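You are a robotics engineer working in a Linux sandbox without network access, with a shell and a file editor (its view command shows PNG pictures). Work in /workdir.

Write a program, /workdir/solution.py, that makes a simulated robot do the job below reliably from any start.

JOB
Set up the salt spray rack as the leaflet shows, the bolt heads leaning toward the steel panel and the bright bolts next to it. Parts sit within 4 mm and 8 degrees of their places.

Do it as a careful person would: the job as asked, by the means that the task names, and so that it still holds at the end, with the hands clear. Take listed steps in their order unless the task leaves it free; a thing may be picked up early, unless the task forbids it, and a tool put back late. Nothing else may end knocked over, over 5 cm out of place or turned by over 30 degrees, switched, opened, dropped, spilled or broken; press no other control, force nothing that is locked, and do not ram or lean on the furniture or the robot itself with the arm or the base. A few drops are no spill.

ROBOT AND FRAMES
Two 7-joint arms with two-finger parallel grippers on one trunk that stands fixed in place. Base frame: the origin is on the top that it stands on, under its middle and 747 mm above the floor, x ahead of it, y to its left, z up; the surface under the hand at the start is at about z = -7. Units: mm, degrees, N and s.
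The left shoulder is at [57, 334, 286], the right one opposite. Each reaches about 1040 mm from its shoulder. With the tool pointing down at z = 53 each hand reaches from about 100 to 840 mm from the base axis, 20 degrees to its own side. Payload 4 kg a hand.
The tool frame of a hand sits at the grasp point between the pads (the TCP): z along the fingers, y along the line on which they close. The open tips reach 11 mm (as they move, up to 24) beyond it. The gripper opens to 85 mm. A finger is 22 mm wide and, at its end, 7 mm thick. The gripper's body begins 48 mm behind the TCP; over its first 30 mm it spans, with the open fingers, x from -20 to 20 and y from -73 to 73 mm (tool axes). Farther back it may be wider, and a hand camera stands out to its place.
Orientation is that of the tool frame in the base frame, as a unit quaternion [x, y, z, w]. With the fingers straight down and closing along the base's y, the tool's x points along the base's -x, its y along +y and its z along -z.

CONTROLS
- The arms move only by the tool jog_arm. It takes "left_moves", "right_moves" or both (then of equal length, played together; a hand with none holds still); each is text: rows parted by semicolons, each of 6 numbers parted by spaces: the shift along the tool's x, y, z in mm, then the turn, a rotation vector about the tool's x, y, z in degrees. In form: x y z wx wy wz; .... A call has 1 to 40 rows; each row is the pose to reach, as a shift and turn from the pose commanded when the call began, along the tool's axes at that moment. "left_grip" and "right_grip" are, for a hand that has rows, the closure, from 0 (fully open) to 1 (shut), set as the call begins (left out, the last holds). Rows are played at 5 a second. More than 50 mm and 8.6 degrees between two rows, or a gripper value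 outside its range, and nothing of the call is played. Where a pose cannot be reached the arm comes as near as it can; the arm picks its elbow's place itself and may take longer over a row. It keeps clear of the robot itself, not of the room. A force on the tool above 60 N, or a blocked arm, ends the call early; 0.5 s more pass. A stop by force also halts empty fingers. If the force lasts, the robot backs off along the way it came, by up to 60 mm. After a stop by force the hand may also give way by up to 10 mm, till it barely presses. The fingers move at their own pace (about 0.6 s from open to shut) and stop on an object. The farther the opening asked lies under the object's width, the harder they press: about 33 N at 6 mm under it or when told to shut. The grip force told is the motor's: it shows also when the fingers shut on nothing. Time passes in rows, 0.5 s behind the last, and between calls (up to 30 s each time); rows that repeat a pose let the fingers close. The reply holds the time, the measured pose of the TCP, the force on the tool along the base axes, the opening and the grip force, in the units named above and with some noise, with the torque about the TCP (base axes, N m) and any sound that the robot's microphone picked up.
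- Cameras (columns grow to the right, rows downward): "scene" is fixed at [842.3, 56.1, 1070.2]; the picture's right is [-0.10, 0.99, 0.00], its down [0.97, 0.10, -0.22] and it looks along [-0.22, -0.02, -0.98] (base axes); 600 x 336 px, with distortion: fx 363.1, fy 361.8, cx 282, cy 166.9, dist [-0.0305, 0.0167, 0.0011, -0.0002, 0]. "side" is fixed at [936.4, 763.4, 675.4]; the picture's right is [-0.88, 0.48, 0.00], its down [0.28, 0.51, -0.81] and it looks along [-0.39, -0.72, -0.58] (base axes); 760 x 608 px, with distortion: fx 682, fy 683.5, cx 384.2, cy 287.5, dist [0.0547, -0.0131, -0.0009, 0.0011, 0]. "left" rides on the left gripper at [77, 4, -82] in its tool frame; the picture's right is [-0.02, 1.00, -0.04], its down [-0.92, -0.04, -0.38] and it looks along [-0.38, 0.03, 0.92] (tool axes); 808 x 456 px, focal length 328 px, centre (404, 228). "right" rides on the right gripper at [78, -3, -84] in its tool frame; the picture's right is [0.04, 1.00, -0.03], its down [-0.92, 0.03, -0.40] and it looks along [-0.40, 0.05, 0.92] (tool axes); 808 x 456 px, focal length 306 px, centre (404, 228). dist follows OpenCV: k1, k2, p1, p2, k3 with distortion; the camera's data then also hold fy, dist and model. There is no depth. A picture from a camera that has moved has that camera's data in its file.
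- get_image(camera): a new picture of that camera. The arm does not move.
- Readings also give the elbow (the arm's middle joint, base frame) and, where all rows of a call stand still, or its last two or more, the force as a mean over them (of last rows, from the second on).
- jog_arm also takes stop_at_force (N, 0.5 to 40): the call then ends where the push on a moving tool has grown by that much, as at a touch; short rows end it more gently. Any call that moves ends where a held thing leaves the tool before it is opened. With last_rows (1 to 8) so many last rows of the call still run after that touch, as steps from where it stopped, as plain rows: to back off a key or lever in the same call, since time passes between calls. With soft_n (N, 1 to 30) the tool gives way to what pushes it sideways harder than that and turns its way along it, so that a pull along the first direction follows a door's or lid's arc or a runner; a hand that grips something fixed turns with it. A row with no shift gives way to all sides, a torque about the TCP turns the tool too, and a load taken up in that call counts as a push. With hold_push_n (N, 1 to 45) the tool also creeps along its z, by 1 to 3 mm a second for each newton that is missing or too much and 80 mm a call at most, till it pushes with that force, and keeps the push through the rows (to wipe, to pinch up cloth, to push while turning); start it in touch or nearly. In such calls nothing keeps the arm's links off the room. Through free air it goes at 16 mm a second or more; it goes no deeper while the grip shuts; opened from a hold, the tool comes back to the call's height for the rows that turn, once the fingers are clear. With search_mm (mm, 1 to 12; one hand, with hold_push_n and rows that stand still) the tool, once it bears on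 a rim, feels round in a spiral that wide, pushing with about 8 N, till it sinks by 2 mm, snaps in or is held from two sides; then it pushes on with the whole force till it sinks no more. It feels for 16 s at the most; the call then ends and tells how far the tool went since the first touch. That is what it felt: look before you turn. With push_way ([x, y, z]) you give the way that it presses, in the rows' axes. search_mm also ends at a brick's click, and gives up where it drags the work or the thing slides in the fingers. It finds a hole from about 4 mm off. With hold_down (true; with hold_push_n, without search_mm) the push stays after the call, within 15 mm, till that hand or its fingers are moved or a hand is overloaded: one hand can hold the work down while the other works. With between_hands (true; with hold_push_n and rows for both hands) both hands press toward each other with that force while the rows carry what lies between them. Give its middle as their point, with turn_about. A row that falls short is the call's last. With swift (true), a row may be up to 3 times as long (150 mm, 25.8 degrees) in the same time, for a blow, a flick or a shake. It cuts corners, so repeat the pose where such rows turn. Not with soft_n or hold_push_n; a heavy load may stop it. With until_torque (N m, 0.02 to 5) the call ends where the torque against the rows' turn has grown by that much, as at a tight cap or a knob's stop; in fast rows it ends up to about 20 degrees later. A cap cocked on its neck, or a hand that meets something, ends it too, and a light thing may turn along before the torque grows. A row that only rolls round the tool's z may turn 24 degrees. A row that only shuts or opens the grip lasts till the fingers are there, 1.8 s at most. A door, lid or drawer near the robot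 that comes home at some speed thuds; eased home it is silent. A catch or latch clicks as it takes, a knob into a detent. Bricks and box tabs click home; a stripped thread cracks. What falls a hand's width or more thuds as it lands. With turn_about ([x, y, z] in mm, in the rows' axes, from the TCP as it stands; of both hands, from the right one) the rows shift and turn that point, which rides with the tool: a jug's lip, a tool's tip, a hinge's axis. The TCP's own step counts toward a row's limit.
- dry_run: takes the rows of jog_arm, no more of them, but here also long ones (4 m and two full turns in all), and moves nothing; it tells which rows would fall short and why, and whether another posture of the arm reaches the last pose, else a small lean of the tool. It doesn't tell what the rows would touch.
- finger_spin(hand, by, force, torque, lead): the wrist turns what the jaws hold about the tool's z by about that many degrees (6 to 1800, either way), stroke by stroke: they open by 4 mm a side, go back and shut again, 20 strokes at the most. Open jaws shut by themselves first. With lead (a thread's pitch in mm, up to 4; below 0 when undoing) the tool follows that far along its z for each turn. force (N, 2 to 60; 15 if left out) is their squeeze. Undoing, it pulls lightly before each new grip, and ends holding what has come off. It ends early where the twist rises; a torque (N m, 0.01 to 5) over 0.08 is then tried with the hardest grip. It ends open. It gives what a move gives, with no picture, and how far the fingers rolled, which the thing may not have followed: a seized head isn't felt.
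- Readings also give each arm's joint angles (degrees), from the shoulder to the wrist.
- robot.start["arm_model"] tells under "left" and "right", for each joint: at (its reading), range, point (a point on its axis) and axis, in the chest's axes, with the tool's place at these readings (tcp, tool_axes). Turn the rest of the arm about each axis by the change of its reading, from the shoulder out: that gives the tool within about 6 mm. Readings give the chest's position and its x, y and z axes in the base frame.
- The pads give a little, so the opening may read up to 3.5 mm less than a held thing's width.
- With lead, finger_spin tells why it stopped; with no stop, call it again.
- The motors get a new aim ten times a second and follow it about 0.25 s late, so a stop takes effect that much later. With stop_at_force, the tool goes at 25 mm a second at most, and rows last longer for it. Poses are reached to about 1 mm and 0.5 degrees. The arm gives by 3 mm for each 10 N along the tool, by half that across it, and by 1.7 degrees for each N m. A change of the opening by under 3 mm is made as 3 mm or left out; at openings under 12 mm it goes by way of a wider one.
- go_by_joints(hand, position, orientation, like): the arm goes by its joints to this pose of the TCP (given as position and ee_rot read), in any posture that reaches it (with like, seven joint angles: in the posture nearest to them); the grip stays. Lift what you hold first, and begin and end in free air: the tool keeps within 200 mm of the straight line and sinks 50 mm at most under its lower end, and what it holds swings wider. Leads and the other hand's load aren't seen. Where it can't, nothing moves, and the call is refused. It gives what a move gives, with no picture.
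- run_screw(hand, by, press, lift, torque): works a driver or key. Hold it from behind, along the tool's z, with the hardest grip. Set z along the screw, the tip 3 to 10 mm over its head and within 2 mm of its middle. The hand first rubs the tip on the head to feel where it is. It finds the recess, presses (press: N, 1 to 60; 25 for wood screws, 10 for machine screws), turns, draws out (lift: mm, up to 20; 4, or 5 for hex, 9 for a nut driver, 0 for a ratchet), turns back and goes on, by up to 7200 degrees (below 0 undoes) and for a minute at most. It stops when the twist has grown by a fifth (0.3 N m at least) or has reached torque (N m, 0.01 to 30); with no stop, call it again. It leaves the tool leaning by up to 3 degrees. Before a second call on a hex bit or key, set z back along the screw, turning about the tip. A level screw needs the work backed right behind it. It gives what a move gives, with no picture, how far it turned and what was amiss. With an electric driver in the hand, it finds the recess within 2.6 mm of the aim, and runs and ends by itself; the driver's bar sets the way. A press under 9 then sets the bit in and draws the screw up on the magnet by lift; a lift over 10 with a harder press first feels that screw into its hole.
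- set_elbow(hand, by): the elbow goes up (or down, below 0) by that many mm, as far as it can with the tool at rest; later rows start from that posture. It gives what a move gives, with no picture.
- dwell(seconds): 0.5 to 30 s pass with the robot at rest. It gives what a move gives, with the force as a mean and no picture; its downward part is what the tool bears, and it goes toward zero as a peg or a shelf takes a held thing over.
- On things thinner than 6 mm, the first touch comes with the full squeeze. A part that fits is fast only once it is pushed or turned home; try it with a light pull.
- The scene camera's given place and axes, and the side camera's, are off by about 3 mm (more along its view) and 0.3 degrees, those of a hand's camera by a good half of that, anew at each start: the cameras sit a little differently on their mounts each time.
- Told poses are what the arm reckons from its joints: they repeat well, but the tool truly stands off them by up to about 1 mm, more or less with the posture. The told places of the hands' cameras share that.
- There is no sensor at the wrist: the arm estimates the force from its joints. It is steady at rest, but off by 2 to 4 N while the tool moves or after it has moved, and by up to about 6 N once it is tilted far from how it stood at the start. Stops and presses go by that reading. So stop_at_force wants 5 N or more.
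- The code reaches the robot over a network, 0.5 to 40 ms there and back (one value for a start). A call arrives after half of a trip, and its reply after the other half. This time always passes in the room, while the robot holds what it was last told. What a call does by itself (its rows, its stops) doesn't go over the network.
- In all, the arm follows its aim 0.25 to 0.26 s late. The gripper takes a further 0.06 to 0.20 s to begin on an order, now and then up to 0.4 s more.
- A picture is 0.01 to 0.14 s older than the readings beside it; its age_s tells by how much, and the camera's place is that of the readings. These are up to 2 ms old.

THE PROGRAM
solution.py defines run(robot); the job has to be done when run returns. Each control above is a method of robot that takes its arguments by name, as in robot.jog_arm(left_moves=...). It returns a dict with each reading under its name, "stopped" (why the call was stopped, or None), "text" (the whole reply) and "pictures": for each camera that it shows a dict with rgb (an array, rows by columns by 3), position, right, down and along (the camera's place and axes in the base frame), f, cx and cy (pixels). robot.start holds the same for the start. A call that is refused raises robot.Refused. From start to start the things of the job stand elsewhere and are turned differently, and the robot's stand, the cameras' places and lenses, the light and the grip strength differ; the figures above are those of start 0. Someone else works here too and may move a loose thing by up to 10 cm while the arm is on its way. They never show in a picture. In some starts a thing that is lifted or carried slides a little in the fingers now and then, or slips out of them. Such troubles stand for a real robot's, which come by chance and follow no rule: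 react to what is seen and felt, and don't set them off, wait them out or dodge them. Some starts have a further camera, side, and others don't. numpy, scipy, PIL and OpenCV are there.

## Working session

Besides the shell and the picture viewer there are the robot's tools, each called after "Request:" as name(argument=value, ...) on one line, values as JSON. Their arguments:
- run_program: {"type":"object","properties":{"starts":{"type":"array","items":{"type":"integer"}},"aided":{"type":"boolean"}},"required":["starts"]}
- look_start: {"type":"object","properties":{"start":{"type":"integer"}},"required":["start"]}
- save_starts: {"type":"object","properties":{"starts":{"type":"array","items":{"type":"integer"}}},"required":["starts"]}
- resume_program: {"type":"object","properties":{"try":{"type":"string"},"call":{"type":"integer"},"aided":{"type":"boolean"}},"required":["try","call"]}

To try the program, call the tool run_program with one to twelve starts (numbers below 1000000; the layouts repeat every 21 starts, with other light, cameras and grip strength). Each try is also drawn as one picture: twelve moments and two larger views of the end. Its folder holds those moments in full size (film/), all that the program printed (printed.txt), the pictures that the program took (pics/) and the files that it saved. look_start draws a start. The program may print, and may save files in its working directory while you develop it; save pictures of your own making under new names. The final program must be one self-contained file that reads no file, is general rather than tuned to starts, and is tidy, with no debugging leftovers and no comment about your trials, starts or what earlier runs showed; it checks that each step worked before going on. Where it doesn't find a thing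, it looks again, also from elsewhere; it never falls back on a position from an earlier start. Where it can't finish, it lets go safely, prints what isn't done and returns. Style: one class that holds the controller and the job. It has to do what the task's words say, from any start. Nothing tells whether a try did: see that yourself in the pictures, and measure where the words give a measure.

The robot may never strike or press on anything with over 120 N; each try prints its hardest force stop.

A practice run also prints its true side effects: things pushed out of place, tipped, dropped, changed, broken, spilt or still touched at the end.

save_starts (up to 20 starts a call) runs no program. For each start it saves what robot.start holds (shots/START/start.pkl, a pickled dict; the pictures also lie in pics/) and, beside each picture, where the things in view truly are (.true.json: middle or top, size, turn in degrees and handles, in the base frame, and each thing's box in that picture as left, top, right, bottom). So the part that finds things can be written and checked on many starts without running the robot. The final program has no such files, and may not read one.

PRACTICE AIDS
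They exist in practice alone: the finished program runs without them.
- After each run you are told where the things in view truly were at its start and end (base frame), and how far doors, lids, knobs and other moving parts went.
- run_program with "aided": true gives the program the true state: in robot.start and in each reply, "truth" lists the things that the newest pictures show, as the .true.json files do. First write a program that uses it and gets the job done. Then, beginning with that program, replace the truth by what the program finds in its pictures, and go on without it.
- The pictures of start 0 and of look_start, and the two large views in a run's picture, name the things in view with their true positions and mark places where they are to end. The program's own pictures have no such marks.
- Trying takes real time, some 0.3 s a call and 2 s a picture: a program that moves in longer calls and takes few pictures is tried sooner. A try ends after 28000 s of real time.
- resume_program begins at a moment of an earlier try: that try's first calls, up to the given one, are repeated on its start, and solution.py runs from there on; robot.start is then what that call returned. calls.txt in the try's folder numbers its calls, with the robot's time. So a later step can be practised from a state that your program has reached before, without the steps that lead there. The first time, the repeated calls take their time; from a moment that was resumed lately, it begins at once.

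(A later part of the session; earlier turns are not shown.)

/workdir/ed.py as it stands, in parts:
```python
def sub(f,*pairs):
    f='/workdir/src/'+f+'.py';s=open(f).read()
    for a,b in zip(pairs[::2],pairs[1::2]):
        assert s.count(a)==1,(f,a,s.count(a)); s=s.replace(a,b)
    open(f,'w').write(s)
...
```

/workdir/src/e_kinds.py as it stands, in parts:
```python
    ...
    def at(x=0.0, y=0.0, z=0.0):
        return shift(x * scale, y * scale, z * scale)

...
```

```bash
cd /workdir && cat src/e_kinds.py src/f_detect.py src/g_arm.py
```

```text
# ---------------------------------------------------------------- what each kind of part is like

STEPS = {"plate": (1, -1), "bar": (-1, 1), "black bolt": (1, 0, -1), "bright bolt": (1, 0, -1), "panel": (0,),
         "tube": (1, -1), "funnel": (1, -1)}
UPRIGHT = [np.eye(4)]
ACROSS = turn(z=90) @ FINGERS_DOWN


def spins(step):
    return [turn(z=yaw) for yaw in range(0, 360, step)]


def lying(*tilts, span=360, step=10):
    return [turn(z=yaw) @ tilt for tilt in tilts for yaw in range(0, span, step)]


def probes(colour, starts, ends, pitch):
    return [(colour, point) for point in lines(np.array(starts, float), np.array(ends, float), pitch).edges[:, :3]]


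def resting(kind, rest):
    """A part turned as given, lying on the plane z = 0 with its middle over the origin."""
    return shift(*-apply(rest, kind.middle)[:2], -apply(rest, kind.shape.corners)[:, 2].min()) @ rest


def part_kinds(scale):
    """The kinds of parts at the kit's size.

    probes: points inside the part, with the colour seen there; homes: its holders on the mat;
    rests: the ways that it may be found standing or lying; lays: the ways that it may be set down;
    alike: poses that colours can't tell apart; twins: turns that leave it the same;
    entry: how deep it goes into its seat; drop: how far above its seat it may be let go;
    mirrors: faces whose colour tells nothing;
    wobble: how much it may shift and turn in the fingers, in the tool's axes.
    """
    def at(x=0.0, y=0.0, z=0.0):
        return shift(x * scale, y * scale, z * scale)

    def grasps(spot, width, depths, pitches, cost=0.0, heel=0.0, plays=(12.0, 6.0)):
        """Tool poses with the tips a depth past a spot, pitched either way about the line on which they close."""
        tip = fingertip(width * scale)
        return [Record(tool=spot @ turn(y=pitch) @ shift(heel * np.sign(pitch), 0, depth - tip), width=width * scale,
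                       plays=plays, cost=cost + min(abs(pitch) / 45, 1.3) ** 2 + 0.4 * rank)
                for pitch in sorted({*pitches, *(-pitch for pitch in pitches)}) for rank, depth in enumerate(depths)]

    def kind(name, shape, points, close_up=None, entry=0.0, **traits):
        shape = finish(shape, scale, pitch=8)
        usual = dict(homes=[], lays=[], alike=UPRIGHT, twins=UPRIGHT, grasps=[], mirrors=[],
                     wobble=(4, 0.6, 4, 1.5, 7, 1))
        return Record(name=name, shape=shape, close_up=finish(close_up, scale) if close_up else shape,
                      probes=[(colour, point * scale) for colour, point in points], entry=entry * scale,
                      middle=(shape.low.min(axis=0) + shape.high.max(axis=0)) / 2, top=shape.high[:, 2].max() * Z,
                      **{**usual, **traits})

    slope, slants, leaning = turn(y=SLOPE), (0, 15, 30, 45), lying(turn(y=45), step=20)
    leaflet = kind(
        "leaflet", moved(leaflet_shape(), np.eye(4), 1 / scale),
        probes("white", *[[(x, y, 132 - 1.37 * x) for x in (85, 40, -20)] for y in (-225, 225)], 50),
        rests=[turn(z=yaw) for yaw in range(-16, 17, 2)])
    plate = kind(
        "plate", plate_shape(), probes("white", *[[(x, 0, z) for z in (20, 45, 68)] for x in (-60, 60)], 24),
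        homes=[at(-5, y, 3) for y in (215, -215)], rests=lying(turn(x=90), turn(x=60)) + lying(np.eye(4), span=180),
        lays=lying(turn(x=90), step=45), twins=spins(180), entry=14, drop=1,
        grasps=grasps(at(z=78) @ FINGERS_DOWN, 12, [14], slants)
        + grasps(at(z=85) @ ACROSS, 45, [4], (40, 55), 2, -9.5, plays=[5.0])
        + grasps(at(z=85) @ ACROSS, 45, [4], [90], 2, plays=[5.0]))
    bar = kind(
        "bar", bar_shape(), probes("orange", [(0, -105, 0)], [(0, 105, 0)], 15),
        rests=lying(inverse(slope), span=180), lays=lying(inverse(slope), step=45), twins=[np.eye(4), turn(y=180)],
        alike=[slip @ slope @ spin @ inverse(slope) for spin in spins(180)
               for slip in (np.eye(4), at(y=48), at(y=-48), turn(y=25), turn(y=-25), turn(y=90))],
        entry=16, drop=2, wobble=(4, 0.8, 4, 5, 7, 1),
        grasps=[grasp for roll, width in ((0, 32), (10, 34), (20, 35), (-10, 34), (-20, 35), (-30, 35), (-38, 34))
                for spot in [turn(y=SLOPE + roll) @ spin @ ACROSS for spin in spins(180)]
                for grasp in grasps(spot, width, [8, 5, 2, 0, -2.2], (0, 10, 25), (roll / 25) ** 2)])
    bolts = [kind(
        name, bolt_shape(colour == "shiny"), probes(colour, [(0, 0, 0), (0, 0, 44)], [(0, 0, 44), (0, 0, 52)], 5),
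        homes=[at(145.1, y + hole, 3) for y in (320, -320) for hole in (-42.3, 0, 42.3)],
        rests=UPRIGHT + lying(turn(y=86)) + leaning, lays=lying(turn(y=86), step=45), twins=spins(60),
        entry=45, drop=16,
        alike=[flip @ spin for flip in (np.eye(4), at(z=52.6) @ turn(y=180)) for spin in spins(20)[:3]],
        mirrors=[finish(cone(10.5, 52.6, 10.5, 53.6), scale)],
        grasps=grasps(at(z=48.7) @ ACROSS, 18, [3.5], slants + (60,))
        + grasps(at(z=48.7) @ FINGERS_DOWN, 20.6, [5], (35, 50, 65, 86), 1, -7)
        + grasps(at(z=26.3) @ turn(z=90) @ turn(x=90), 52.6, [4, 2], (0, 1, 9), 3, -6, plays=[9.0])
        + [grasp for z, roll in product((30, 12), (ACROSS, FINGERS_DOWN))
           for grasp in grasps(at(z=z) @ roll, 11.5, [4], (61, 86, 111), 2, plays=(12.0, 5.0))])
        for name, colour in (("black bolt", "dark"), ("bright bolt", "shiny"))]
    panel = kind(
        "panel", panel_shape(), probes("white", *[[(0, y, z) for y in (-18, 18)] for z in (0, 80)], 16),
        homes=[at(*apply(PANEL_STAND, 6.4 * Z)) @ inverse(slope)], rests=lying(turn(y=80), turn(y=50)),
        twins=[flip @ spin for flip in (np.eye(4), at(z=80) @ turn(y=180)) for spin in spins(180)],
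        entry=13.5, drop=1, wobble=(4, 0.2, 4, 0.2, 7, 0.2),
        grasps=grasps(at(z=70) @ ACROSS, 1.5, [12], slants) + grasps(at(z=72) @ FINGERS_DOWN, 50.4, [5], (30, 42), 9))
    tube = kind(
        "tube", tube_shape(), probes("shiny", level(polygon(9, 3), 0), level(polygon(9, 3), 100), 16),
        homes=[at(75, y) for y in (275, -275)], 
        rests=UPRIGHT + lying(turn(y=90), span=180) + leaning,
        lays=UPRIGHT + lying(turn(y=90), step=45), twins=spins(15), entry=14, drop=2,
        grasps=grasps(at(z=84) @ ACROSS, 30, [10, 5], slants + (60, 75))
        + grasps(at(z=50) @ ACROSS, 30, [8, 4], (75, 90, 105, 120), 1))
    funnel = kind(
        "funnel", funnel_shape(), probes("red", [(0, 0, 2)], [(0, 0, 28)], 5)
        + probes("white", level(polygon(6, 6), 45), level(polygon(48, 6), 110), 35), hollow_funnel_shape(),
        homes=[at(0, y, 4.4) for y in (350, -350)], rests=UPRIGHT + lying(turn(y=70), turn(y=35)),
        lays=UPRIGHT + lying(turn(y=70), step=45), twins=spins(15), entry=15, drop=3, wobble=(4, 2, 4, 4, 7, 8),
        grasps=grasps(at(y=46.4, z=101.7) @ turn(x=-30.7) @ FINGERS_DOWN, 8, [17], (0, 20, 35), plays=[14.0])
        + grasps(at(z=20) @ ACROSS, 33.6, [7], (70, 85, 100), 2))
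    return {each.name: each for each in (leaflet, plate, panel, funnel, bar, tube, *bolts)}


# ---------------------------------------------------------------- finding parts

FAIR_MATCH, SURE_MATCH = 0.38, 0.5
SHAKES = 24


def suited(views, kind, pose):
    """The views as a part shows best: a lying bright bolt mirrors the ground, and only hue outlines it."""
    by_hue = kind.name == "bright bolt" and abs(pose[2, 2]) < 0.7
    return [altered(view, share=0.75, **view.hues) for view in views] if by_hue else views


def has_colour(view, rgb, colour):
    """How much pixels have a colour, measured against the grey of the base; white and shiny things are just pale."""
    red, blue, light = np.moveaxis(tint(rgb) - view.grey, -1, 0)
    pale = [(0.1 - np.abs(red + 0.02)) / 0.06, (0.15 - np.abs(blue + 0.05)) / 0.08, (light + 0.9) / 0.3]
    tests = {"white": pale, "shiny": pale,
             "dark": [(-0.8 - light - np.abs(red)) / 0.3],
             "orange": [(red - 0.36) / 0.1, (-0.35 - blue) / 0.2],
             "red": [(red - 0.5) / 0.15, (blue + 0.5) / 0.2]}
    return np.clip(np.min(tests[colour], axis=0) + 0.5, 0, 1).astype(np.float32)


def colour_match(kind, pose, views, others):
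    """One if enough of a part's unhidden probes show the right colour; a clear tube needs fewest."""
    enough = 0.2 if kind.name == "tube" else 0.5
    points, votes = apply(pose, [point for _, point in kind.probes]), [0.8 * enough] * 2
    others = others + [(face, pose) for face in kind.mirrors]
    for view in views:
        pixels = project(view, points)
        seen = (sample(view.clear, pixels) > 0) & ~hidden(points, view.pose[:3, 3], others)
        rgb = sample(view.rgb, pixels[seen])
        votes += list(np.max([has_colour(view, rgb, colour) for colour in dict(kind.probes)], axis=0))
    return min(np.mean(votes) / enough, 1)


def rubbed_out(image, view, points, directions):
    """A copy of an image that is zero along some edges."""
    strokes = np.stack([project(view, points + reach * directions) for reach in (-3, 3)], axis=1)
    return cv2.polylines(image.copy(), list(np.round(strokes * 16).astype(np.int32)), False, 0, 2, shift=4)


def unexplained(view, known):
    """A view in which the edges of known bodies don't count; it lists those of them that are plainly seen."""
    points, directions = visible_edges(view, known)
    _, offsets, strength = edge_offsets(view, points, directions, 2)
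    return altered(view, clear=rubbed_out(view.clear, view, points, directions),
                   plain=points[(strength > 6) & (np.abs(offsets) < 0.8)])


def without_background(view, known, front):
    """A view in which the edges of known bodies can't be taken for those of a body in front of them."""
    edges = visible_edges(altered(view, clear=view.clear * ~silhouette(view, [front], 2)), known)
    return altered(view, slopes=[rubbed_out(slope, view, *edges) for slope in view.slopes])


def colour_evidence(views, kind, base, things):
    """A function that tells how well the views agree that points have a colour which no known body explains."""
    maps = {}
    for k, view in enumerate(views):
        on_base, on_things = silhouette(view, base, 1), silhouette(view, things, 1)
        for colour in dict(kind.probes):
            seen, weight = has_colour(view, view.rgb, colour), view.clear * (1.0 if view.camera in HANDS else 0.4)
            if colour == "shiny":
                glints = np.hypot(*map(length, view.slopes)) * cv2.erode(view.clear, np.ones((3, 3)))
                busy = cv2.GaussianBlur(np.clip(glints / (view.faint + 4) - 0.5, 0, 1), (0, 0), 1.5) * 1.5
                seen = seen * np.where(on_base | on_things, np.minimum(busy, 1), 1)
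            elif colour == "white":
                seen = seen * np.where(on_base, np.clip((tint(view.rgb) - view.grey)[..., 2] / 0.2 - 0.5, 0, 1), 1)
            weight = weight * np.where(on_things, {"white": 0, "shiny": 0.3}.get(colour, 0.5 * seen), 1)
            maps[k, colour] = np.dstack([seen * weight, weight]).astype(np.float32)

    def evidence(colour, points):
        total = sum(sample(maps[k, colour], project(view, points)) for k, view in enumerate(views))
        return (total[..., 0] + 0.1) / (total[..., 1] + 0.5)
    return evidence


def likely_poses(kind, evidence, bench, kit):
    """Poses, the likeliest first, in which a part could rest on a grid of bench points."""
    pitch, layers = length(bench[1, 0, :2] - bench[0, 0, :2]), {}
    rests = [resting(kind, rest) for rest in kind.rests]
    scores = np.zeros((len(rests), *bench.shape[:2]), np.float32)
    for score, rest in zip(scores, rests):
        for colour, point in kind.probes:
            i, j, k = np.round(apply(rest, point) / (pitch, pitch, 6)).astype(int)
            if (colour, k) not in layers:
                layers[colour, k] = evidence(colour, bench + 6 * k * Z)
            score += np.roll(layers[colour, k], (-i, -j), axis=(0, 1)) / len(kind.probes)
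    peaks = []
    for tilt in {round(rest[2, 2], 2) for rest in rests}:
        members = [k for k, rest in enumerate(rests) if round(rest[2, 2], 2) == tilt]
        best = scores[members].max(axis=0)
        best -= 0.6 * cv2.GaussianBlur(best, (0, 0), 30 / pitch)
        for i, j in np.argwhere((best > 0.12) & (best == cv2.dilate(best, np.ones((7, 7))))):
            rest = rests[members[scores[members, i, j].argmax()]]
            peaks.append((best[i, j], placed(kit, bench[i, j]) @ rest))
    return [pose for _, pose in sorted(peaks, key=lambda peak: -peak[0])]


def best_views(kind, pose, views, others, count=6):
    points = apply(pose, [point for _, point in kind.probes])

    def worth(view):
        seen = (sample(view.clear, project(view, points)) > 0) & ~hidden(points, view.pose[:3, 3], others)
        return seen.mean() * view.focal / length(points.mean(axis=0) - view.pose[:3, 3])
    return sorted(views, key=worth, reverse=True)[:count]


def fit_loose(kind, pose, views, others, shakes=0):
    """Fits a part that lies about at a pose: in its look-alike poses, then from random poses round the best."""
    def fit_from(start, reaches, shake=(0,) * 6):
        pivot = shift(*apply(start, kind.middle))
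        doubt = 6, 6, 4, 7, 7, 8
        found = fit([(kind.shape, start)], pivot, doubt, suited(views, kind, start), others, reaches, shake)
        covered = sum(hidden(view.plain, view.pose[:3, 3], [(kind.shape, found.pose)], -1).sum() for view in views)
        found.quality = found.hits.sum() / (found.counts.sum() + 2 * covered + 25)
        found.quality *= colour_match(kind, found.pose, views, others)
        return found

    def best_of(tries):
        return max(tries, key=lambda each: each.quality)

    views, chance = best_views(kind, pose, views, others), np.random.default_rng(0)
    best = best_of(fit_from(pose @ alike, (9, 7, 5, 3)) for alike in kind.alike)
    for count in range(shakes):
        shake = chance.normal(size=6) * (7, 7, 4, 10, 10, 12) * chance.uniform(0.3, 1.5)
        best = best_of([best, fit_from(best.pose @ kind.alike[count % len(kind.alike)], (10, 8, 5, 3, 2), shake)])
    return fit_from(best.pose, (4, 3, 2, 2))


def openness(pose, scale, view):
    """Positive if a tube's top is shaded from side to side like the inside of a wall; a closed end is even."""
    x, y, _ = apply(inverse(pose), view.pose[:3, 3])
    face = pose @ turn(z=np.degrees(np.arctan2(y, x)))
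    chords = np.array([[(share * np.sqrt(12.6 ** 2 - side ** 2), side, 99.6) for share in np.linspace(-0.8, 0.6, 11)]
                       for side in range(-12, 13)])
    light = np.median(np.log(sample(view.rgb, project(view, apply(face, scale * chords))) + 4).mean(axis=2), axis=1)
    return np.minimum(np.abs(light - np.median(light)), 0.1).mean() - 0.04


def apart(kind, a, b):
    """How far, at most, a point of a part lies from itself in another pose."""
    return length(apply(a, kind.shape.corners) - apply(b, kind.shape.corners)).max()


def fit_held(kind, pose, pads, views, others):
    """Fits a part that is pinched between the pads; the farther it has slid, the better it has to match."""
    # A single camera can hardly tell a slide along its line of sight.
    sight = unit(apply(pose, kind.middle) - views[0].pose[:3, 3]) @ pads[:3, :3]
    locked = np.r_[6 * sight, 0, 0, 0] * (len(views) == 1)

    def fit_from(slide, slack, reaches):
        found = fit([(kind.close_up, pose)], pads, slack, views, others, reaches, slide, locked)
        found.slid = apart(kind, pose, found.pose)
        found.merit = found.match - 0.04 * np.sqrt(found.slid)
        return found

    best = fit_from(np.zeros(6), (0.6, 0.4, 0.6, 0.5, 1, 0.5), (4, 3, 2, 2))
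    slides = [(x, 0, z, 0, pitch, 0) for x in (0, -6, 6) for z in (0, -7, 7) for pitch in (0, -11, 11)]
    slides += [sign * size * row for size in (1.5, 3) for row in np.diag(kind.wobble)[3:] for sign in (1, -1)]
    slides += [(0, 0, 0, 0, pitch, 0) for pitch in (-50, -35, 35, 50)]
    for slide in sorted(slides, key=length):
        found = fit_from(slide, kind.wobble, (14, 10, 7, 5, 3, 2, 2))
        if found.merit > best.merit and found.hits.sum() > best.hits.sum() + 3:
            best = found
        if best.match > 0.68:
            break
    return best


# ---------------------------------------------------------------- the arms' reach and paths

UPPER_ARM, FOREARM, WRIST_TO_TCP = 421.0, 314.5, 309.5
ROW_SHIFT, ROW_TURN = 42.0, 8.0
LOOK_BACK, LOOK_CLOSE = 70.0, 30.0
PARKED_JOINTS = [-30.0, 9.0, 0.0, 93.0, 0.0, 79.0, 110.0]


def shoulder(hand):
    return np.array([57.0, 334.0 * SIDE[hand], 286.0])


def parking(hand):
    return tool_pose([380, 520 * SIDE[hand], 330], np.zeros(3), 100 * SIDE[hand])


def posture(hand, tool):
    """The arm with its elbow up: the span from shoulder to wrist, and the wrist's bend and roll."""
    wrist = tool[:3, 3] - WRIST_TO_TCP * tool[:3, 2]
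    span, way = length(wrist - shoulder(hand)), unit(wrist - shoulder(hand))
    along = np.clip((UPPER_ARM ** 2 - FOREARM ** 2 + span ** 2) / (2 * span), 0, UPPER_ARM - 0.1)
    elbow = shoulder(hand) + along * way + np.sqrt(UPPER_ARM ** 2 - along ** 2) * unit(Z - way * way[2])
    x, y, z = unit(wrist - elbow) @ tool[:3, :3]
    return Record(span=span, bend=np.degrees(np.arccos(z)), roll=SIDE[hand] * np.degrees(np.arctan2(-y, x)),
                  elbow=elbow, wrist=wrist)


def arm_body(hand, tool):
    """The upper arm and the forearm as a body in the base frame."""
    arm = posture(hand, tool)
    limbs = [moved(cone(55, -30, 55, length(end - arm.elbow) + 30), shift(*arm.elbow) @ turn(*swing(Z, end - arm.elbow)))
             for end in (shoulder(hand), arm.wrist)]
    return finish(union(*limbs)), np.eye(4)


def joint_loads(hand, tool):
    """How near the elbow, the wrist's bend and its roll are to their ends: zero if far, one if there."""
    arm = posture(hand, tool)
    return np.maximum([max((arm.span - 660) / 68, (360 - arm.span) / 95),
                       max((arm.bend - 96) / 17, (40 - arm.bend) / 22), (abs(arm.roll) - 110) / 48], 0)


def strain(hand, tool):
    loads = joint_loads(hand, tool)
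    return np.sum(loads ** 2) if loads.max() <= 1 else np.inf


def eased(hand, tool, limit=0.85):
    """The pose with its lean changed as little as the arm needs to reach it."""
    outward = (tool[:3, 3] - shoulder(hand)) * (1, 1, 0)
    relief = swing(tool[:3, 2], unit(outward) * np.clip((length(outward) - 480) / 300, -0.4, 1.2) - Z)
    poses = [placed(turn(*share * relief) @ tool, tool[:3, 3]) for share in np.linspace(0, 1, 16)]
    return min(poses, key=lambda pose: max(*joint_loads(hand, pose)[:2], limit))


def line(start, goal, pace=ROW_SHIFT):
    """Poses along a straight move."""
    step = to_step(inverse(start) @ goal)
    count = int(max(length(step[:3]) / pace, length(step[3:]) / ROW_TURN)) + 1
    return [start @ to_pose(step * k / count) for k in range(1, count + 1)]


def lines_through(start, poses, pace=ROW_SHIFT):
    return [pose for a, b in zip([start] + poses, poses) for pose in line(a, b, pace)]


def sweep(hand, start, goal, roll):
    """Poses along a move that swings round the shoulder and turns the wrist, now at roll, the way that it can go."""
    (lean0, yaw0), (lean1, yaw1) = lean_and_yaw(start), lean_and_yaw(goal)
    ends = [complex(*(pose[:2, 3] - shoulder(hand)[:2])) for pose in (start, goal)]
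    bearing = np.angle(ends[1] / ends[0])
    wanted = np.degrees(bearing) - SIDE[hand] * (posture(hand, goal).roll - roll)
    spin = yaw1 - yaw0 + 360 * np.round((wanted - yaw1 + yaw0) / 360)
    rise, stretch = goal[2, 3] - start[2, 3], abs(ends[1]) - abs(ends[0])
    way = length([bearing * max(abs(ends[0]), abs(ends[1])), stretch, rise])
    count = int(max(way / ROW_SHIFT, (abs(spin) + length(lean1 - lean0)) / ROW_TURN)) + 1
    path = []
    for t in np.arange(1, count + 1) / count:
        spot = (abs(ends[0]) + t * stretch) * np.exp(1j * (np.angle(ends[0]) + t * bearing))
        position = np.r_[shoulder(hand)[:2] + (spot.real, spot.imag), start[2, 3] + t * rise]
        path.append(tool_pose(position, lean0 + t * (lean1 - lean0), yaw0 + t * spin))
    return path


def room(hand, tools, width, bodies, limit):
    """The least clearance, up to a limit, that the gripper and the forearm have at any of the poses."""
    shape = gripper(round(width))
    points = np.vstack([apply(tool, shape.skin) for tool in tools])
    gaps = distances(points, bodies, limit + 20) - np.tile(shape.margin, len(tools))
    arms = [posture(hand, tool) for tool in tools]
    forearm = np.vstack([np.linspace(arm.wrist, arm.elbow, 8) for arm in arms])
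    return min(gaps.min(), distances(forearm, bodies, limit + 75).min() - 75, limit)


def clears(hand, tools, bodies, gap):
    """Whether the open hand keeps a gap to bodies at all the poses."""
    return room(hand, tools, FULL_WIDTH, bodies, gap) >= gap


def effort(hand, tool):
    """The arm's strain at a grasp and on the way there and away."""
    if tool[2, 2] > -0.2 or strain(hand, tool) == np.inf:
        return np.inf
    return max(strain(hand, pose) for pose in (tool, tool @ shift(z=-LOOK_CLOSE), shift(z=35) @ tool))


def finger_room(hand, tool, width, play, bodies):
    """The clearance at a grasp, with the fingers opened by the play and shut, and on the way there and away."""
    gap = room(hand, [tool], width + play, bodies, 8)
    if gap > 0:
        gap = min(gap, room(hand, [tool, shift(z=30) @ tool, shift(z=60) @ tool], width, bodies, 8),
                  room(hand, [tool @ shift(z=-back) for back in (20, 45, LOOK_BACK)], width + play, bodies, 8))
    return gap


def way_out(pose):
    """A standing part leaves its place along its own axis, a lying one straight up."""
    return pose[:3, 2] if pose[2, 2] > 0.9 else Z
```

```bash
cd /workdir && cat src/a_geo.py src/z_dev.py build.py x_drop.py q.py; cat t42.py
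```

```text
"""Builds the salt spray rack with two arms, guided by the hand cameras and by touch."""
from collections import Counter
from functools import lru_cache
from itertools import product
from types import SimpleNamespace as Record

import cv2
import numpy as np
from scipy.spatial import ConvexHull
from scipy.spatial.transform import Rotation

HANDS = ("left", "right")
SIDE = {"left": 1.0, "right": -1.0}
OTHER = {"left": "right", "right": "left"}
X, Y, Z = np.eye(3)


def altered(record, **changes):
    return Record(**{**vars(record), **changes})


# ---------------------------------------------------------------- poses (4 x 4, mm, degrees)

def shift(x=0.0, y=0.0, z=0.0):
    pose = np.eye(4)
    pose[:3, 3] = x, y, z
    return pose


def turn(x=0.0, y=0.0, z=0.0):
    """Pose that turns by a rotation vector."""
    pose = np.eye(4)
    pose[:3, :3] = cv2.Rodrigues(np.radians(np.array([x, y, z], float)))[0]
    return pose


def inverse(pose):
    back = np.eye(4)
    back[:3, :3] = pose[:3, :3].T
    back[:3, 3] = -pose[:3, 3] @ pose[:3, :3]
    return back


def to_pose(step):
    return shift(*step[:3]) @ turn(*step[3:])


def to_step(pose):
    return np.r_[pose[:3, 3], Rotation.from_matrix(pose[:3, :3]).as_rotvec(degrees=True)]


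def apply(pose, points):
    return np.asarray(points, float) @ pose[:3, :3].T + pose[:3, 3]


def length(vectors):
    return np.linalg.norm(vectors, axis=-1)


def unit(vectors):
    return vectors / np.maximum(length(vectors), 1e-9)[..., None]


def angle(a, b):
    return np.degrees(np.arccos(np.clip(np.sum(unit(a) * unit(b), axis=-1), -1, 1)))


def swing(a, b):
    """Shortest turn, as a rotation vector, that takes direction a to direction b."""
    return unit(np.cross(a, b)) * angle(a, b)


def placed(pose, position):
    moved = pose.copy()
    moved[:3, 3] = position
    return moved


FINGERS_DOWN = turn(y=180)


def lean_and_yaw(tool):
    lean = swing(-Z, tool[:3, 2])
    upright = turn(*-lean) @ tool
    return lean, np.degrees(np.arctan2(-upright[0, 1], upright[1, 1]))


def tool_pose(position, lean, yaw):
    return placed(turn(*lean) @ turn(z=yaw) @ FINGERS_DOWN, position)



import pickle, time, traceback
np.set_printoptions(suppress=True, precision=2, linewidth=220)
_out = open('dev.txt', 'w') if not globals().get('REPLAY') else None
def log(*a):
    print(*[round(float(x), 3) if isinstance(x, (float, np.floating)) else x for x in a], file=_out, flush=True)
def logmove(s, hand, rows, miss, options):
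    st = s.state; arm = posture(hand, s.reading(hand))
    way = unit(arm.wrist - shoulder(hand)); up = unit(Z - way * way[2]); e = np.array(st[hand + '_elbow']) - shoulder(hand)
    sw = SIDE[hand] * np.degrees(np.arctan2(e @ np.cross(up, way), e @ up))
    q = st[hand + '_joint angles']
    log('      #%d %s n%d' % (s.robot.count, hand[0], len(rows)), 'd', rows[-1][:3].round(1), 'miss', miss.round(1), 'F', st[hand + '_ft_force'], 'w', st[hand + '_grip_width'],
        'j6 %d/%d j7 %d/%d sw %d sp %d' % (q[5], arm.bend, q[6], arm.roll, sw, arm.span), {k: v for k, v in options.items() if 'moves' not in k and 'grip' not in k and k != 'push_way'} or '',
        'STOP ' + str(st['stopped']) if st['stopped'] else '', 'SHORT' if not st['stopped'] and (length(miss[:3]) > 4 or length(miss[3:]) > 2) else '', s.robot.extra or '')
_views = []
def logview(s, view, found):
    log('      look', view.camera[0], view.number, found.step[:3].round(1), found.hits, found.counts)
    _views.append(dict(number=view.number, camera=view.camera, pose=view.pose, carrier=view.carrier, clear=cv2.imencode('.png', view.clear)[1], grey=view.grey, kit=s.kit, base=s.base_on_kit, scale=s.scale,
        parts=[(p.kind.name, p.pose, p.seat) for p in s.parts if not (s.load and s.load.part is p)], load=s.load and (s.load.part.kind.name, s.held_pose())))
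def checkpoint(s):
    if not globals().get('REPLAY'): pickle.dump({k: v for k, v in vars(s).items() if k not in ('robot', 'state')}, open('state%d.pkl' % s.robot.count, 'wb'))
class Tape:
    def __init__(s, robot):
        s.r = robot; s.start = robot.start; s.Refused = robot.Refused; s.count = 0; s.extra = None; s.tape = [('start', {}, s.strip(robot.start))]; s.spent = 0
    def strip(s, o):
        o = dict(o); o['pictures'] = {c: {k: v for k, v in p.items() if k != 'rgb'} for c, p in o.get('pictures', {}).items()}; return o
    def __getattr__(s, name):
        def call(**k):
            t = time.time(); s.count += 1
            try: o = getattr(s.r, name)(**k)
            except s.Refused as e:
                log('REFUSED', name, e); s.tape.append((name, k, None)); raise
            s.spent += time.time() - t
            s.extra = {a: b for a, b in o.items() if a not in s.start and 'allow' not in a and a != 'truth'}
            s.tape.append((name, k, s.strip(o))); return o
        return call
def run(robot):
    tape = Tape(robot); t = time.time()
    try: main(tape)
    except Exception:
        log(traceback.format_exc()); print(traceback.format_exc()[-600:])
    finally:
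        log('calls', tape.count, 'real', time.time() - t, 'in robot', tape.spent)
        pickle.dump(tape.tape, open('tape.pkl', 'wb')); pickle.dump(_views, open('views.pkl', 'wb'))
import sys,glob,re
# build.py [final | tail.py]
src=''.join(open(f).read() for f in sorted(glob.glob('/workdir/src/[a-y]_*.py')))
if sys.argv[1:]==['final']:
    src=''.join(l for l in src.splitlines(True) if '#dev' not in l)
else:
    src=src.replace('def run(robot):','def main(robot):')+open('/workdir/src/z_dev.py').read()+''.join(open(f).read() for f in sys.argv[1:])
compile(src,'solution.py','exec');open('/workdir/solution.py','w').write(src);print(len(src.splitlines()),'lines')

_jog = RackBuilder.jog; _rng = []; _plan = {}
CHANCE = {'plate': .6, 'bar': .15, 'black bolt': .1, 'bright bolt': .25, 'tube': .5, 'funnel': .4, 'panel': 0}
WORD = {'plate': 'side plate', 'bar': 'specimen bar', 'black bolt': 'black', 'bright bolt': 'bright', 'tube': 'measuring tube', 'funnel': 'funnel', 'panel': 'reference panel'}
def jog(self, hand, goals, **options):
    if not _rng: _rng.append(np.random.default_rng(int(abs(self.state['left_position'][0] + self.state['right_position'][1]) * 1000) + globals().get('SEED', 0)))
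    rng = _rng[0]
    if self.holds(hand) and not options:
        name = self.load.part.kind.name; seat = self.undone()[0]
        if seat not in _plan: _plan[seat] = int(rng.integers(6, 24)) if rng.random() < CHANCE[name] else 1e9
        k = _plan[seat]; _plan[seat] -= len(goals)
        if k < len(goals):
            _plan[seat] = 1e9; w = self.opening(hand); log('  DROPTEST', name, k, len(goals)); goals = goals + goals[-1:]
            if k and not _jog(self, hand, goals[:k]): return False
            _jog(self, hand, goals[k:k + 2], **{hand + '_grip': 1 - (w + 12) / 85})
            _jog(self, hand, [shift(z=15) @ goals[k + 1]] * 2)
            _jog(self, hand, [self.aim[hand]] * 2, **{hand + '_grip': min(1 - (w - 10) / 85, 1)})
            self.state['stopped'] = 'dropped'; return False
    return _jog(self, hand, goals, **options)
RackBuilder.jog = jog
_find = RackBuilder.find_parts
def find_parts(self, views):
    if self.parts:
        for name in STEPS:
            if self.missing(name):
                T = {tuple(x['centre']): x for t in self.robot.tape[-6:] if t[2] for x in t[2].get('truth', []) if WORD[name] in x['name'] and 'centre' in x}
                for c, x in T.items():
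                    if all(length(apply(p.pose, p.kind.middle) - c) > 8 for p in self.parts if p.kind.name == name): log('   TRUE', name, apply(inverse(self.kit), c).round(), 'tilt', x['tilt'], 'yaw', x['yaw'])
    return _find(self, views)
RackBuilder.find_parts = find_parts
# q.py RUNPREFIX: terse events
import sys,glob,re
for d in sorted(glob.glob(f'runs/{sys.argv[1]}*')):
    L=open(d+'/dev.txt').read().splitlines();out=[];n=0
    for l in L:
        m=re.match(r' +#(\d+)',l)
        if m: n=int(m.group(1))
        w=l.split()
        if l.startswith('=='): out.append('|'+' '.join(re.match(r'== (\D+?) (-?\d) ',l).groups()).replace(' bolt','')+('(NOPLAN)' if l.endswith('None') else ''))
        elif 'LOST' in l: out.append('LOST@%d'%n+re.sub(r'[ .]+',' ',l[6:l.index(']')+1]))
        elif 'SLID' in l: out.append('slid')
        elif w and w[0]=='grip' and float(l.split(']')[1].split()[0])<.38: out.append('unseen')
        elif 'STOP ' in l and 'stop_at_force' not in l: out.append('STOP@%d(%s)'%(n,l.split('STOP ')[1][:25]))
        elif 'SHORT' in l and 'hold_push' not in l: out.append('short@%d'%n)
        elif w and w[0] in('STOPOVER','SEARCHED','KIT','BASE','REFUSED','NO','DROPTEST','NUDGE','Traceback','mouth'): out.append(w[0]+'@%d'%n)
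    print(d[5:],' '.join(out),L[-1][:22])
from lib import *
import lib,re
# detection after each forced drop, from the first two views
for run in sys.argv[1:]:
    looks=[];armed=False;out=[]
    for l in open(f'runs/{run}/dev.txt'):
        if '  look ' in l: looks.append(int(l.split()[2]))
        if 'LOST' in l: armed=l.split('[')[0][7:].strip()
        m=re.match(r' +TRUE (.*) \[(.*)\] tilt (\d+)',l)
        if m and armed==m.group(1):
            armed=False;c=np.array(m.group(2).split(),float)
            if c[2]<-50 or any(length(c-o)<3 for o in out): continue
            out.append(c);V=runviews(run,looks[-2:]);b=builder(run,V[-1]);k=b.kinds[m.group(1)];L=[];lib.log=lambda *a:L.append(a);t=time.time()
            P=b.detect(k,1,V);e=[round(length(apply(inverse(b.kit)@p,k.middle)-c)) for p in P]
            print(run[:3],run[9:],looks[-1],k.name,'tilt',m.group(3),'err',e,'q',[max([round(float(a[-2]),2) for a in L if a[0]=='   cand' and (length(a[2]-c)<25)==s and a[-1]],default=0) for s in (True,False)],round(time.time()-t),'s','' if e and e[0]<15 else '<<<<',flush=True)
```

```bash
cd /workdir && cp -r src src_ctx6 && python3 - <<'E'
from ed import *
sub('src/e_kinds.py',"homes=[at(75, y) for y in (275, -275)], \n        rests","homes=[at(75, y) for y in (275, -275)], rests")
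E
sed -n 96,101p src/e_kinds.py; cat ed.py; cat t22.py; (time python3 t22.py 0 10 13 > /tmp/a.txt 2>&1 & time python3 t22.py 2 15 18 20 > /tmp/b.txt 2>&1; wait); cat /tmp/a.txt /tmp/b.txt
```

```text
        grasps=grasps(at(z=70) @ ACROSS, 1.5, [12], slants) + grasps(at(z=72) @ FINGERS_DOWN, 50.4, [5], (30, 42), 9))
    tube = kind(
        "tube", tube_shape(), probes("shiny", level(polygon(9, 3), 0), level(polygon(9, 3), 100), 16),
        homes=[at(75, y) for y in (275, -275)], 
        rests=UPRIGHT + lying(turn(y=90), span=180) + leaning,
        lays=UPRIGHT + lying(turn(y=90), step=45), twins=spins(15), entry=14, drop=2,
def sub(f,*pairs):
    f='/workdir/src/'+f+'.py';s=open(f).read()
    for a,b in zip(pairs[::2],pairs[1::2]):
        assert s.count(a)==1,(f,a,s.count(a)); s=s.replace(a,b)
    open(f,'w').write(s)
def put(f,name,text):
    """replace a def (top-level or method) by text"""
    import re
    f='/workdir/src/'+f+'.py';s=open(f).read()
    m=re.search(r'^( *)def '+name+r'\(',s,re.M);ind=len(m.group(1))
    e=re.compile(r'\n+(?= {0,%d}\S)'%ind).search(s,m.end());e=e.start()+1 if e else len(s)
    open(f,'w').write(s[:m.start()]+text.strip('\n')+'\n'+s[e:] if text else s[:m.start()]+s[e:].lstrip('\n'))
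from lib import *
import lib
# first survey on recorded starts
for st in map(int,sys.argv[1:]):
    b=RackBuilder(Replay(f'007_start{st}'));kit,scale,V,P=pickle.load(open(f'/tmp/sv{st}.pkl','rb'));b.place_kit(kit,scale);b.kinds=part_kinds(b.scale);Q={};lib.log=lambda*a:a[0]=='   cand' and Q.setdefault(a[1],[]).append('%d%s'%(a[-2]*100,'' if a[-1] else '-'))
    t=time.time();b.find_parts(V)
    err=[min([(length(apply(q.pose,q.kind.middle)-apply(p.pose,q.kind.middle))) for q in b.parts if q.kind.name==p.kind.name],default=999) for p in P]
    print(st,round(time.time()-t),'maxerr',np.round(sorted(err)[-2:],1),' '.join(n[:3]+':'+','.join(q) for n,q in Q.items()),flush=True)
Traceback (most recent call last):
  File "/workdir/t22.py", line 6, in <module>
    t=time.time();b.find_parts(V)
                  ~~~~~~~~~~~~^^^
  File "/tmp/all.py", line 1386, in find_parts
    for pose in self.detect(kind, self.missing(name), views) if self.missing(name) else ():
                ~~~~~~~~~~~^^^^^^^^^^^^^^^^^^^^^^^^^^^^^^^^^
  File "/tmp/all.py", line 1367, in detect
    result = fit_loose(kind, start, views, known, shakes)
  File "/tmp/all.py", line 858, in fit_loose
    best = best_of(fit_from(pose @ alike, (9, 7, 5, 3)) for alike in kind.alike)
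  File "/tmp/all.py", line 855, in best_of
    return max(tries, key=lambda each: each.quality)
  File "/tmp/all.py", line 858, in <genexpr>
    best = best_of(fit_from(pose @ alike, (9, 7, 5, 3)) for alike in kind.alike)
                   ~~~~~~~~^^^^^^^^^^^^^^^^^^^^^^^^^^^^
  File "/tmp/all.py", line 848, in fit_from
    found = fit([(kind.shape, start)], pivot, doubt, suited(views, kind, start), others, reaches, shake)
  File "/tmp/all.py", line 542, in fit
    counts = np.array([view.share * len(points) for view, (points, _) in zip(views, edges)])
                       ^^^^^^^^^^
AttributeError: 'types.SimpleNamespace' object has no attribute 'share'
Traceback (most recent call last):
  File "/workdir/t22.py", line 6, in <module>
    t=time.time();b.find_parts(V)
                  ~~~~~~~~~~~~^^^
  File "/tmp/all.py", line 1386, in find_parts
    for pose in self.detect(kind, self.missing(name), views) if self.missing(name) else ():
                ~~~~~~~~~~~^^^^^^^^^^^^^^^^^^^^^^^^^^^^^^^^^
  File "/tmp/all.py", line 1367, in detect
    result = fit_loose(kind, start, views, known, shakes)
  File "/tmp/all.py", line 858, in fit_loose
    best = best_of(fit_from(pose @ alike, (9, 7, 5, 3)) for alike in kind.alike)
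  File "/tmp/all.py", line 855, in best_of
    return max(tries, key=lambda each: each.quality)
  File "/tmp/all.py", line 858, in <genexpr>
    best = best_of(fit_from(pose @ alike, (9, 7, 5, 3)) for alike in kind.alike)
                   ~~~~~~~~^^^^^^^^^^^^^^^^^^^^^^^^^^^^
  File "/tmp/all.py", line 848, in fit_from
    found = fit([(kind.shape, start)], pivot, doubt, suited(views, kind, start), others, reaches, shake)
  File "/tmp/all.py", line 542, in fit
    counts = np.array([view.share * len(points) for view, (points, _) in zip(views, edges)])
                       ^^^^^^^^^^
AttributeError: 'types.SimpleNamespace' object has no attribute 'share'Traceback (most recent call last):
  File "<stdin>", line 2, in <module>
  File "/workdir/ed.py", line 2, in sub
    f='/workdir/src/'+f+'.py';s=open(f).read()
                                ~~~~^^^
FileNotFoundError: [Errno 2] No such file or directory: '/workdir/src/src/e_kinds.py.py'

real	0m2.237s
user	0m0.986s
sys	0m0.347s

real	0m2.380s
user	0m1.011s
sys	0m0.331s
```

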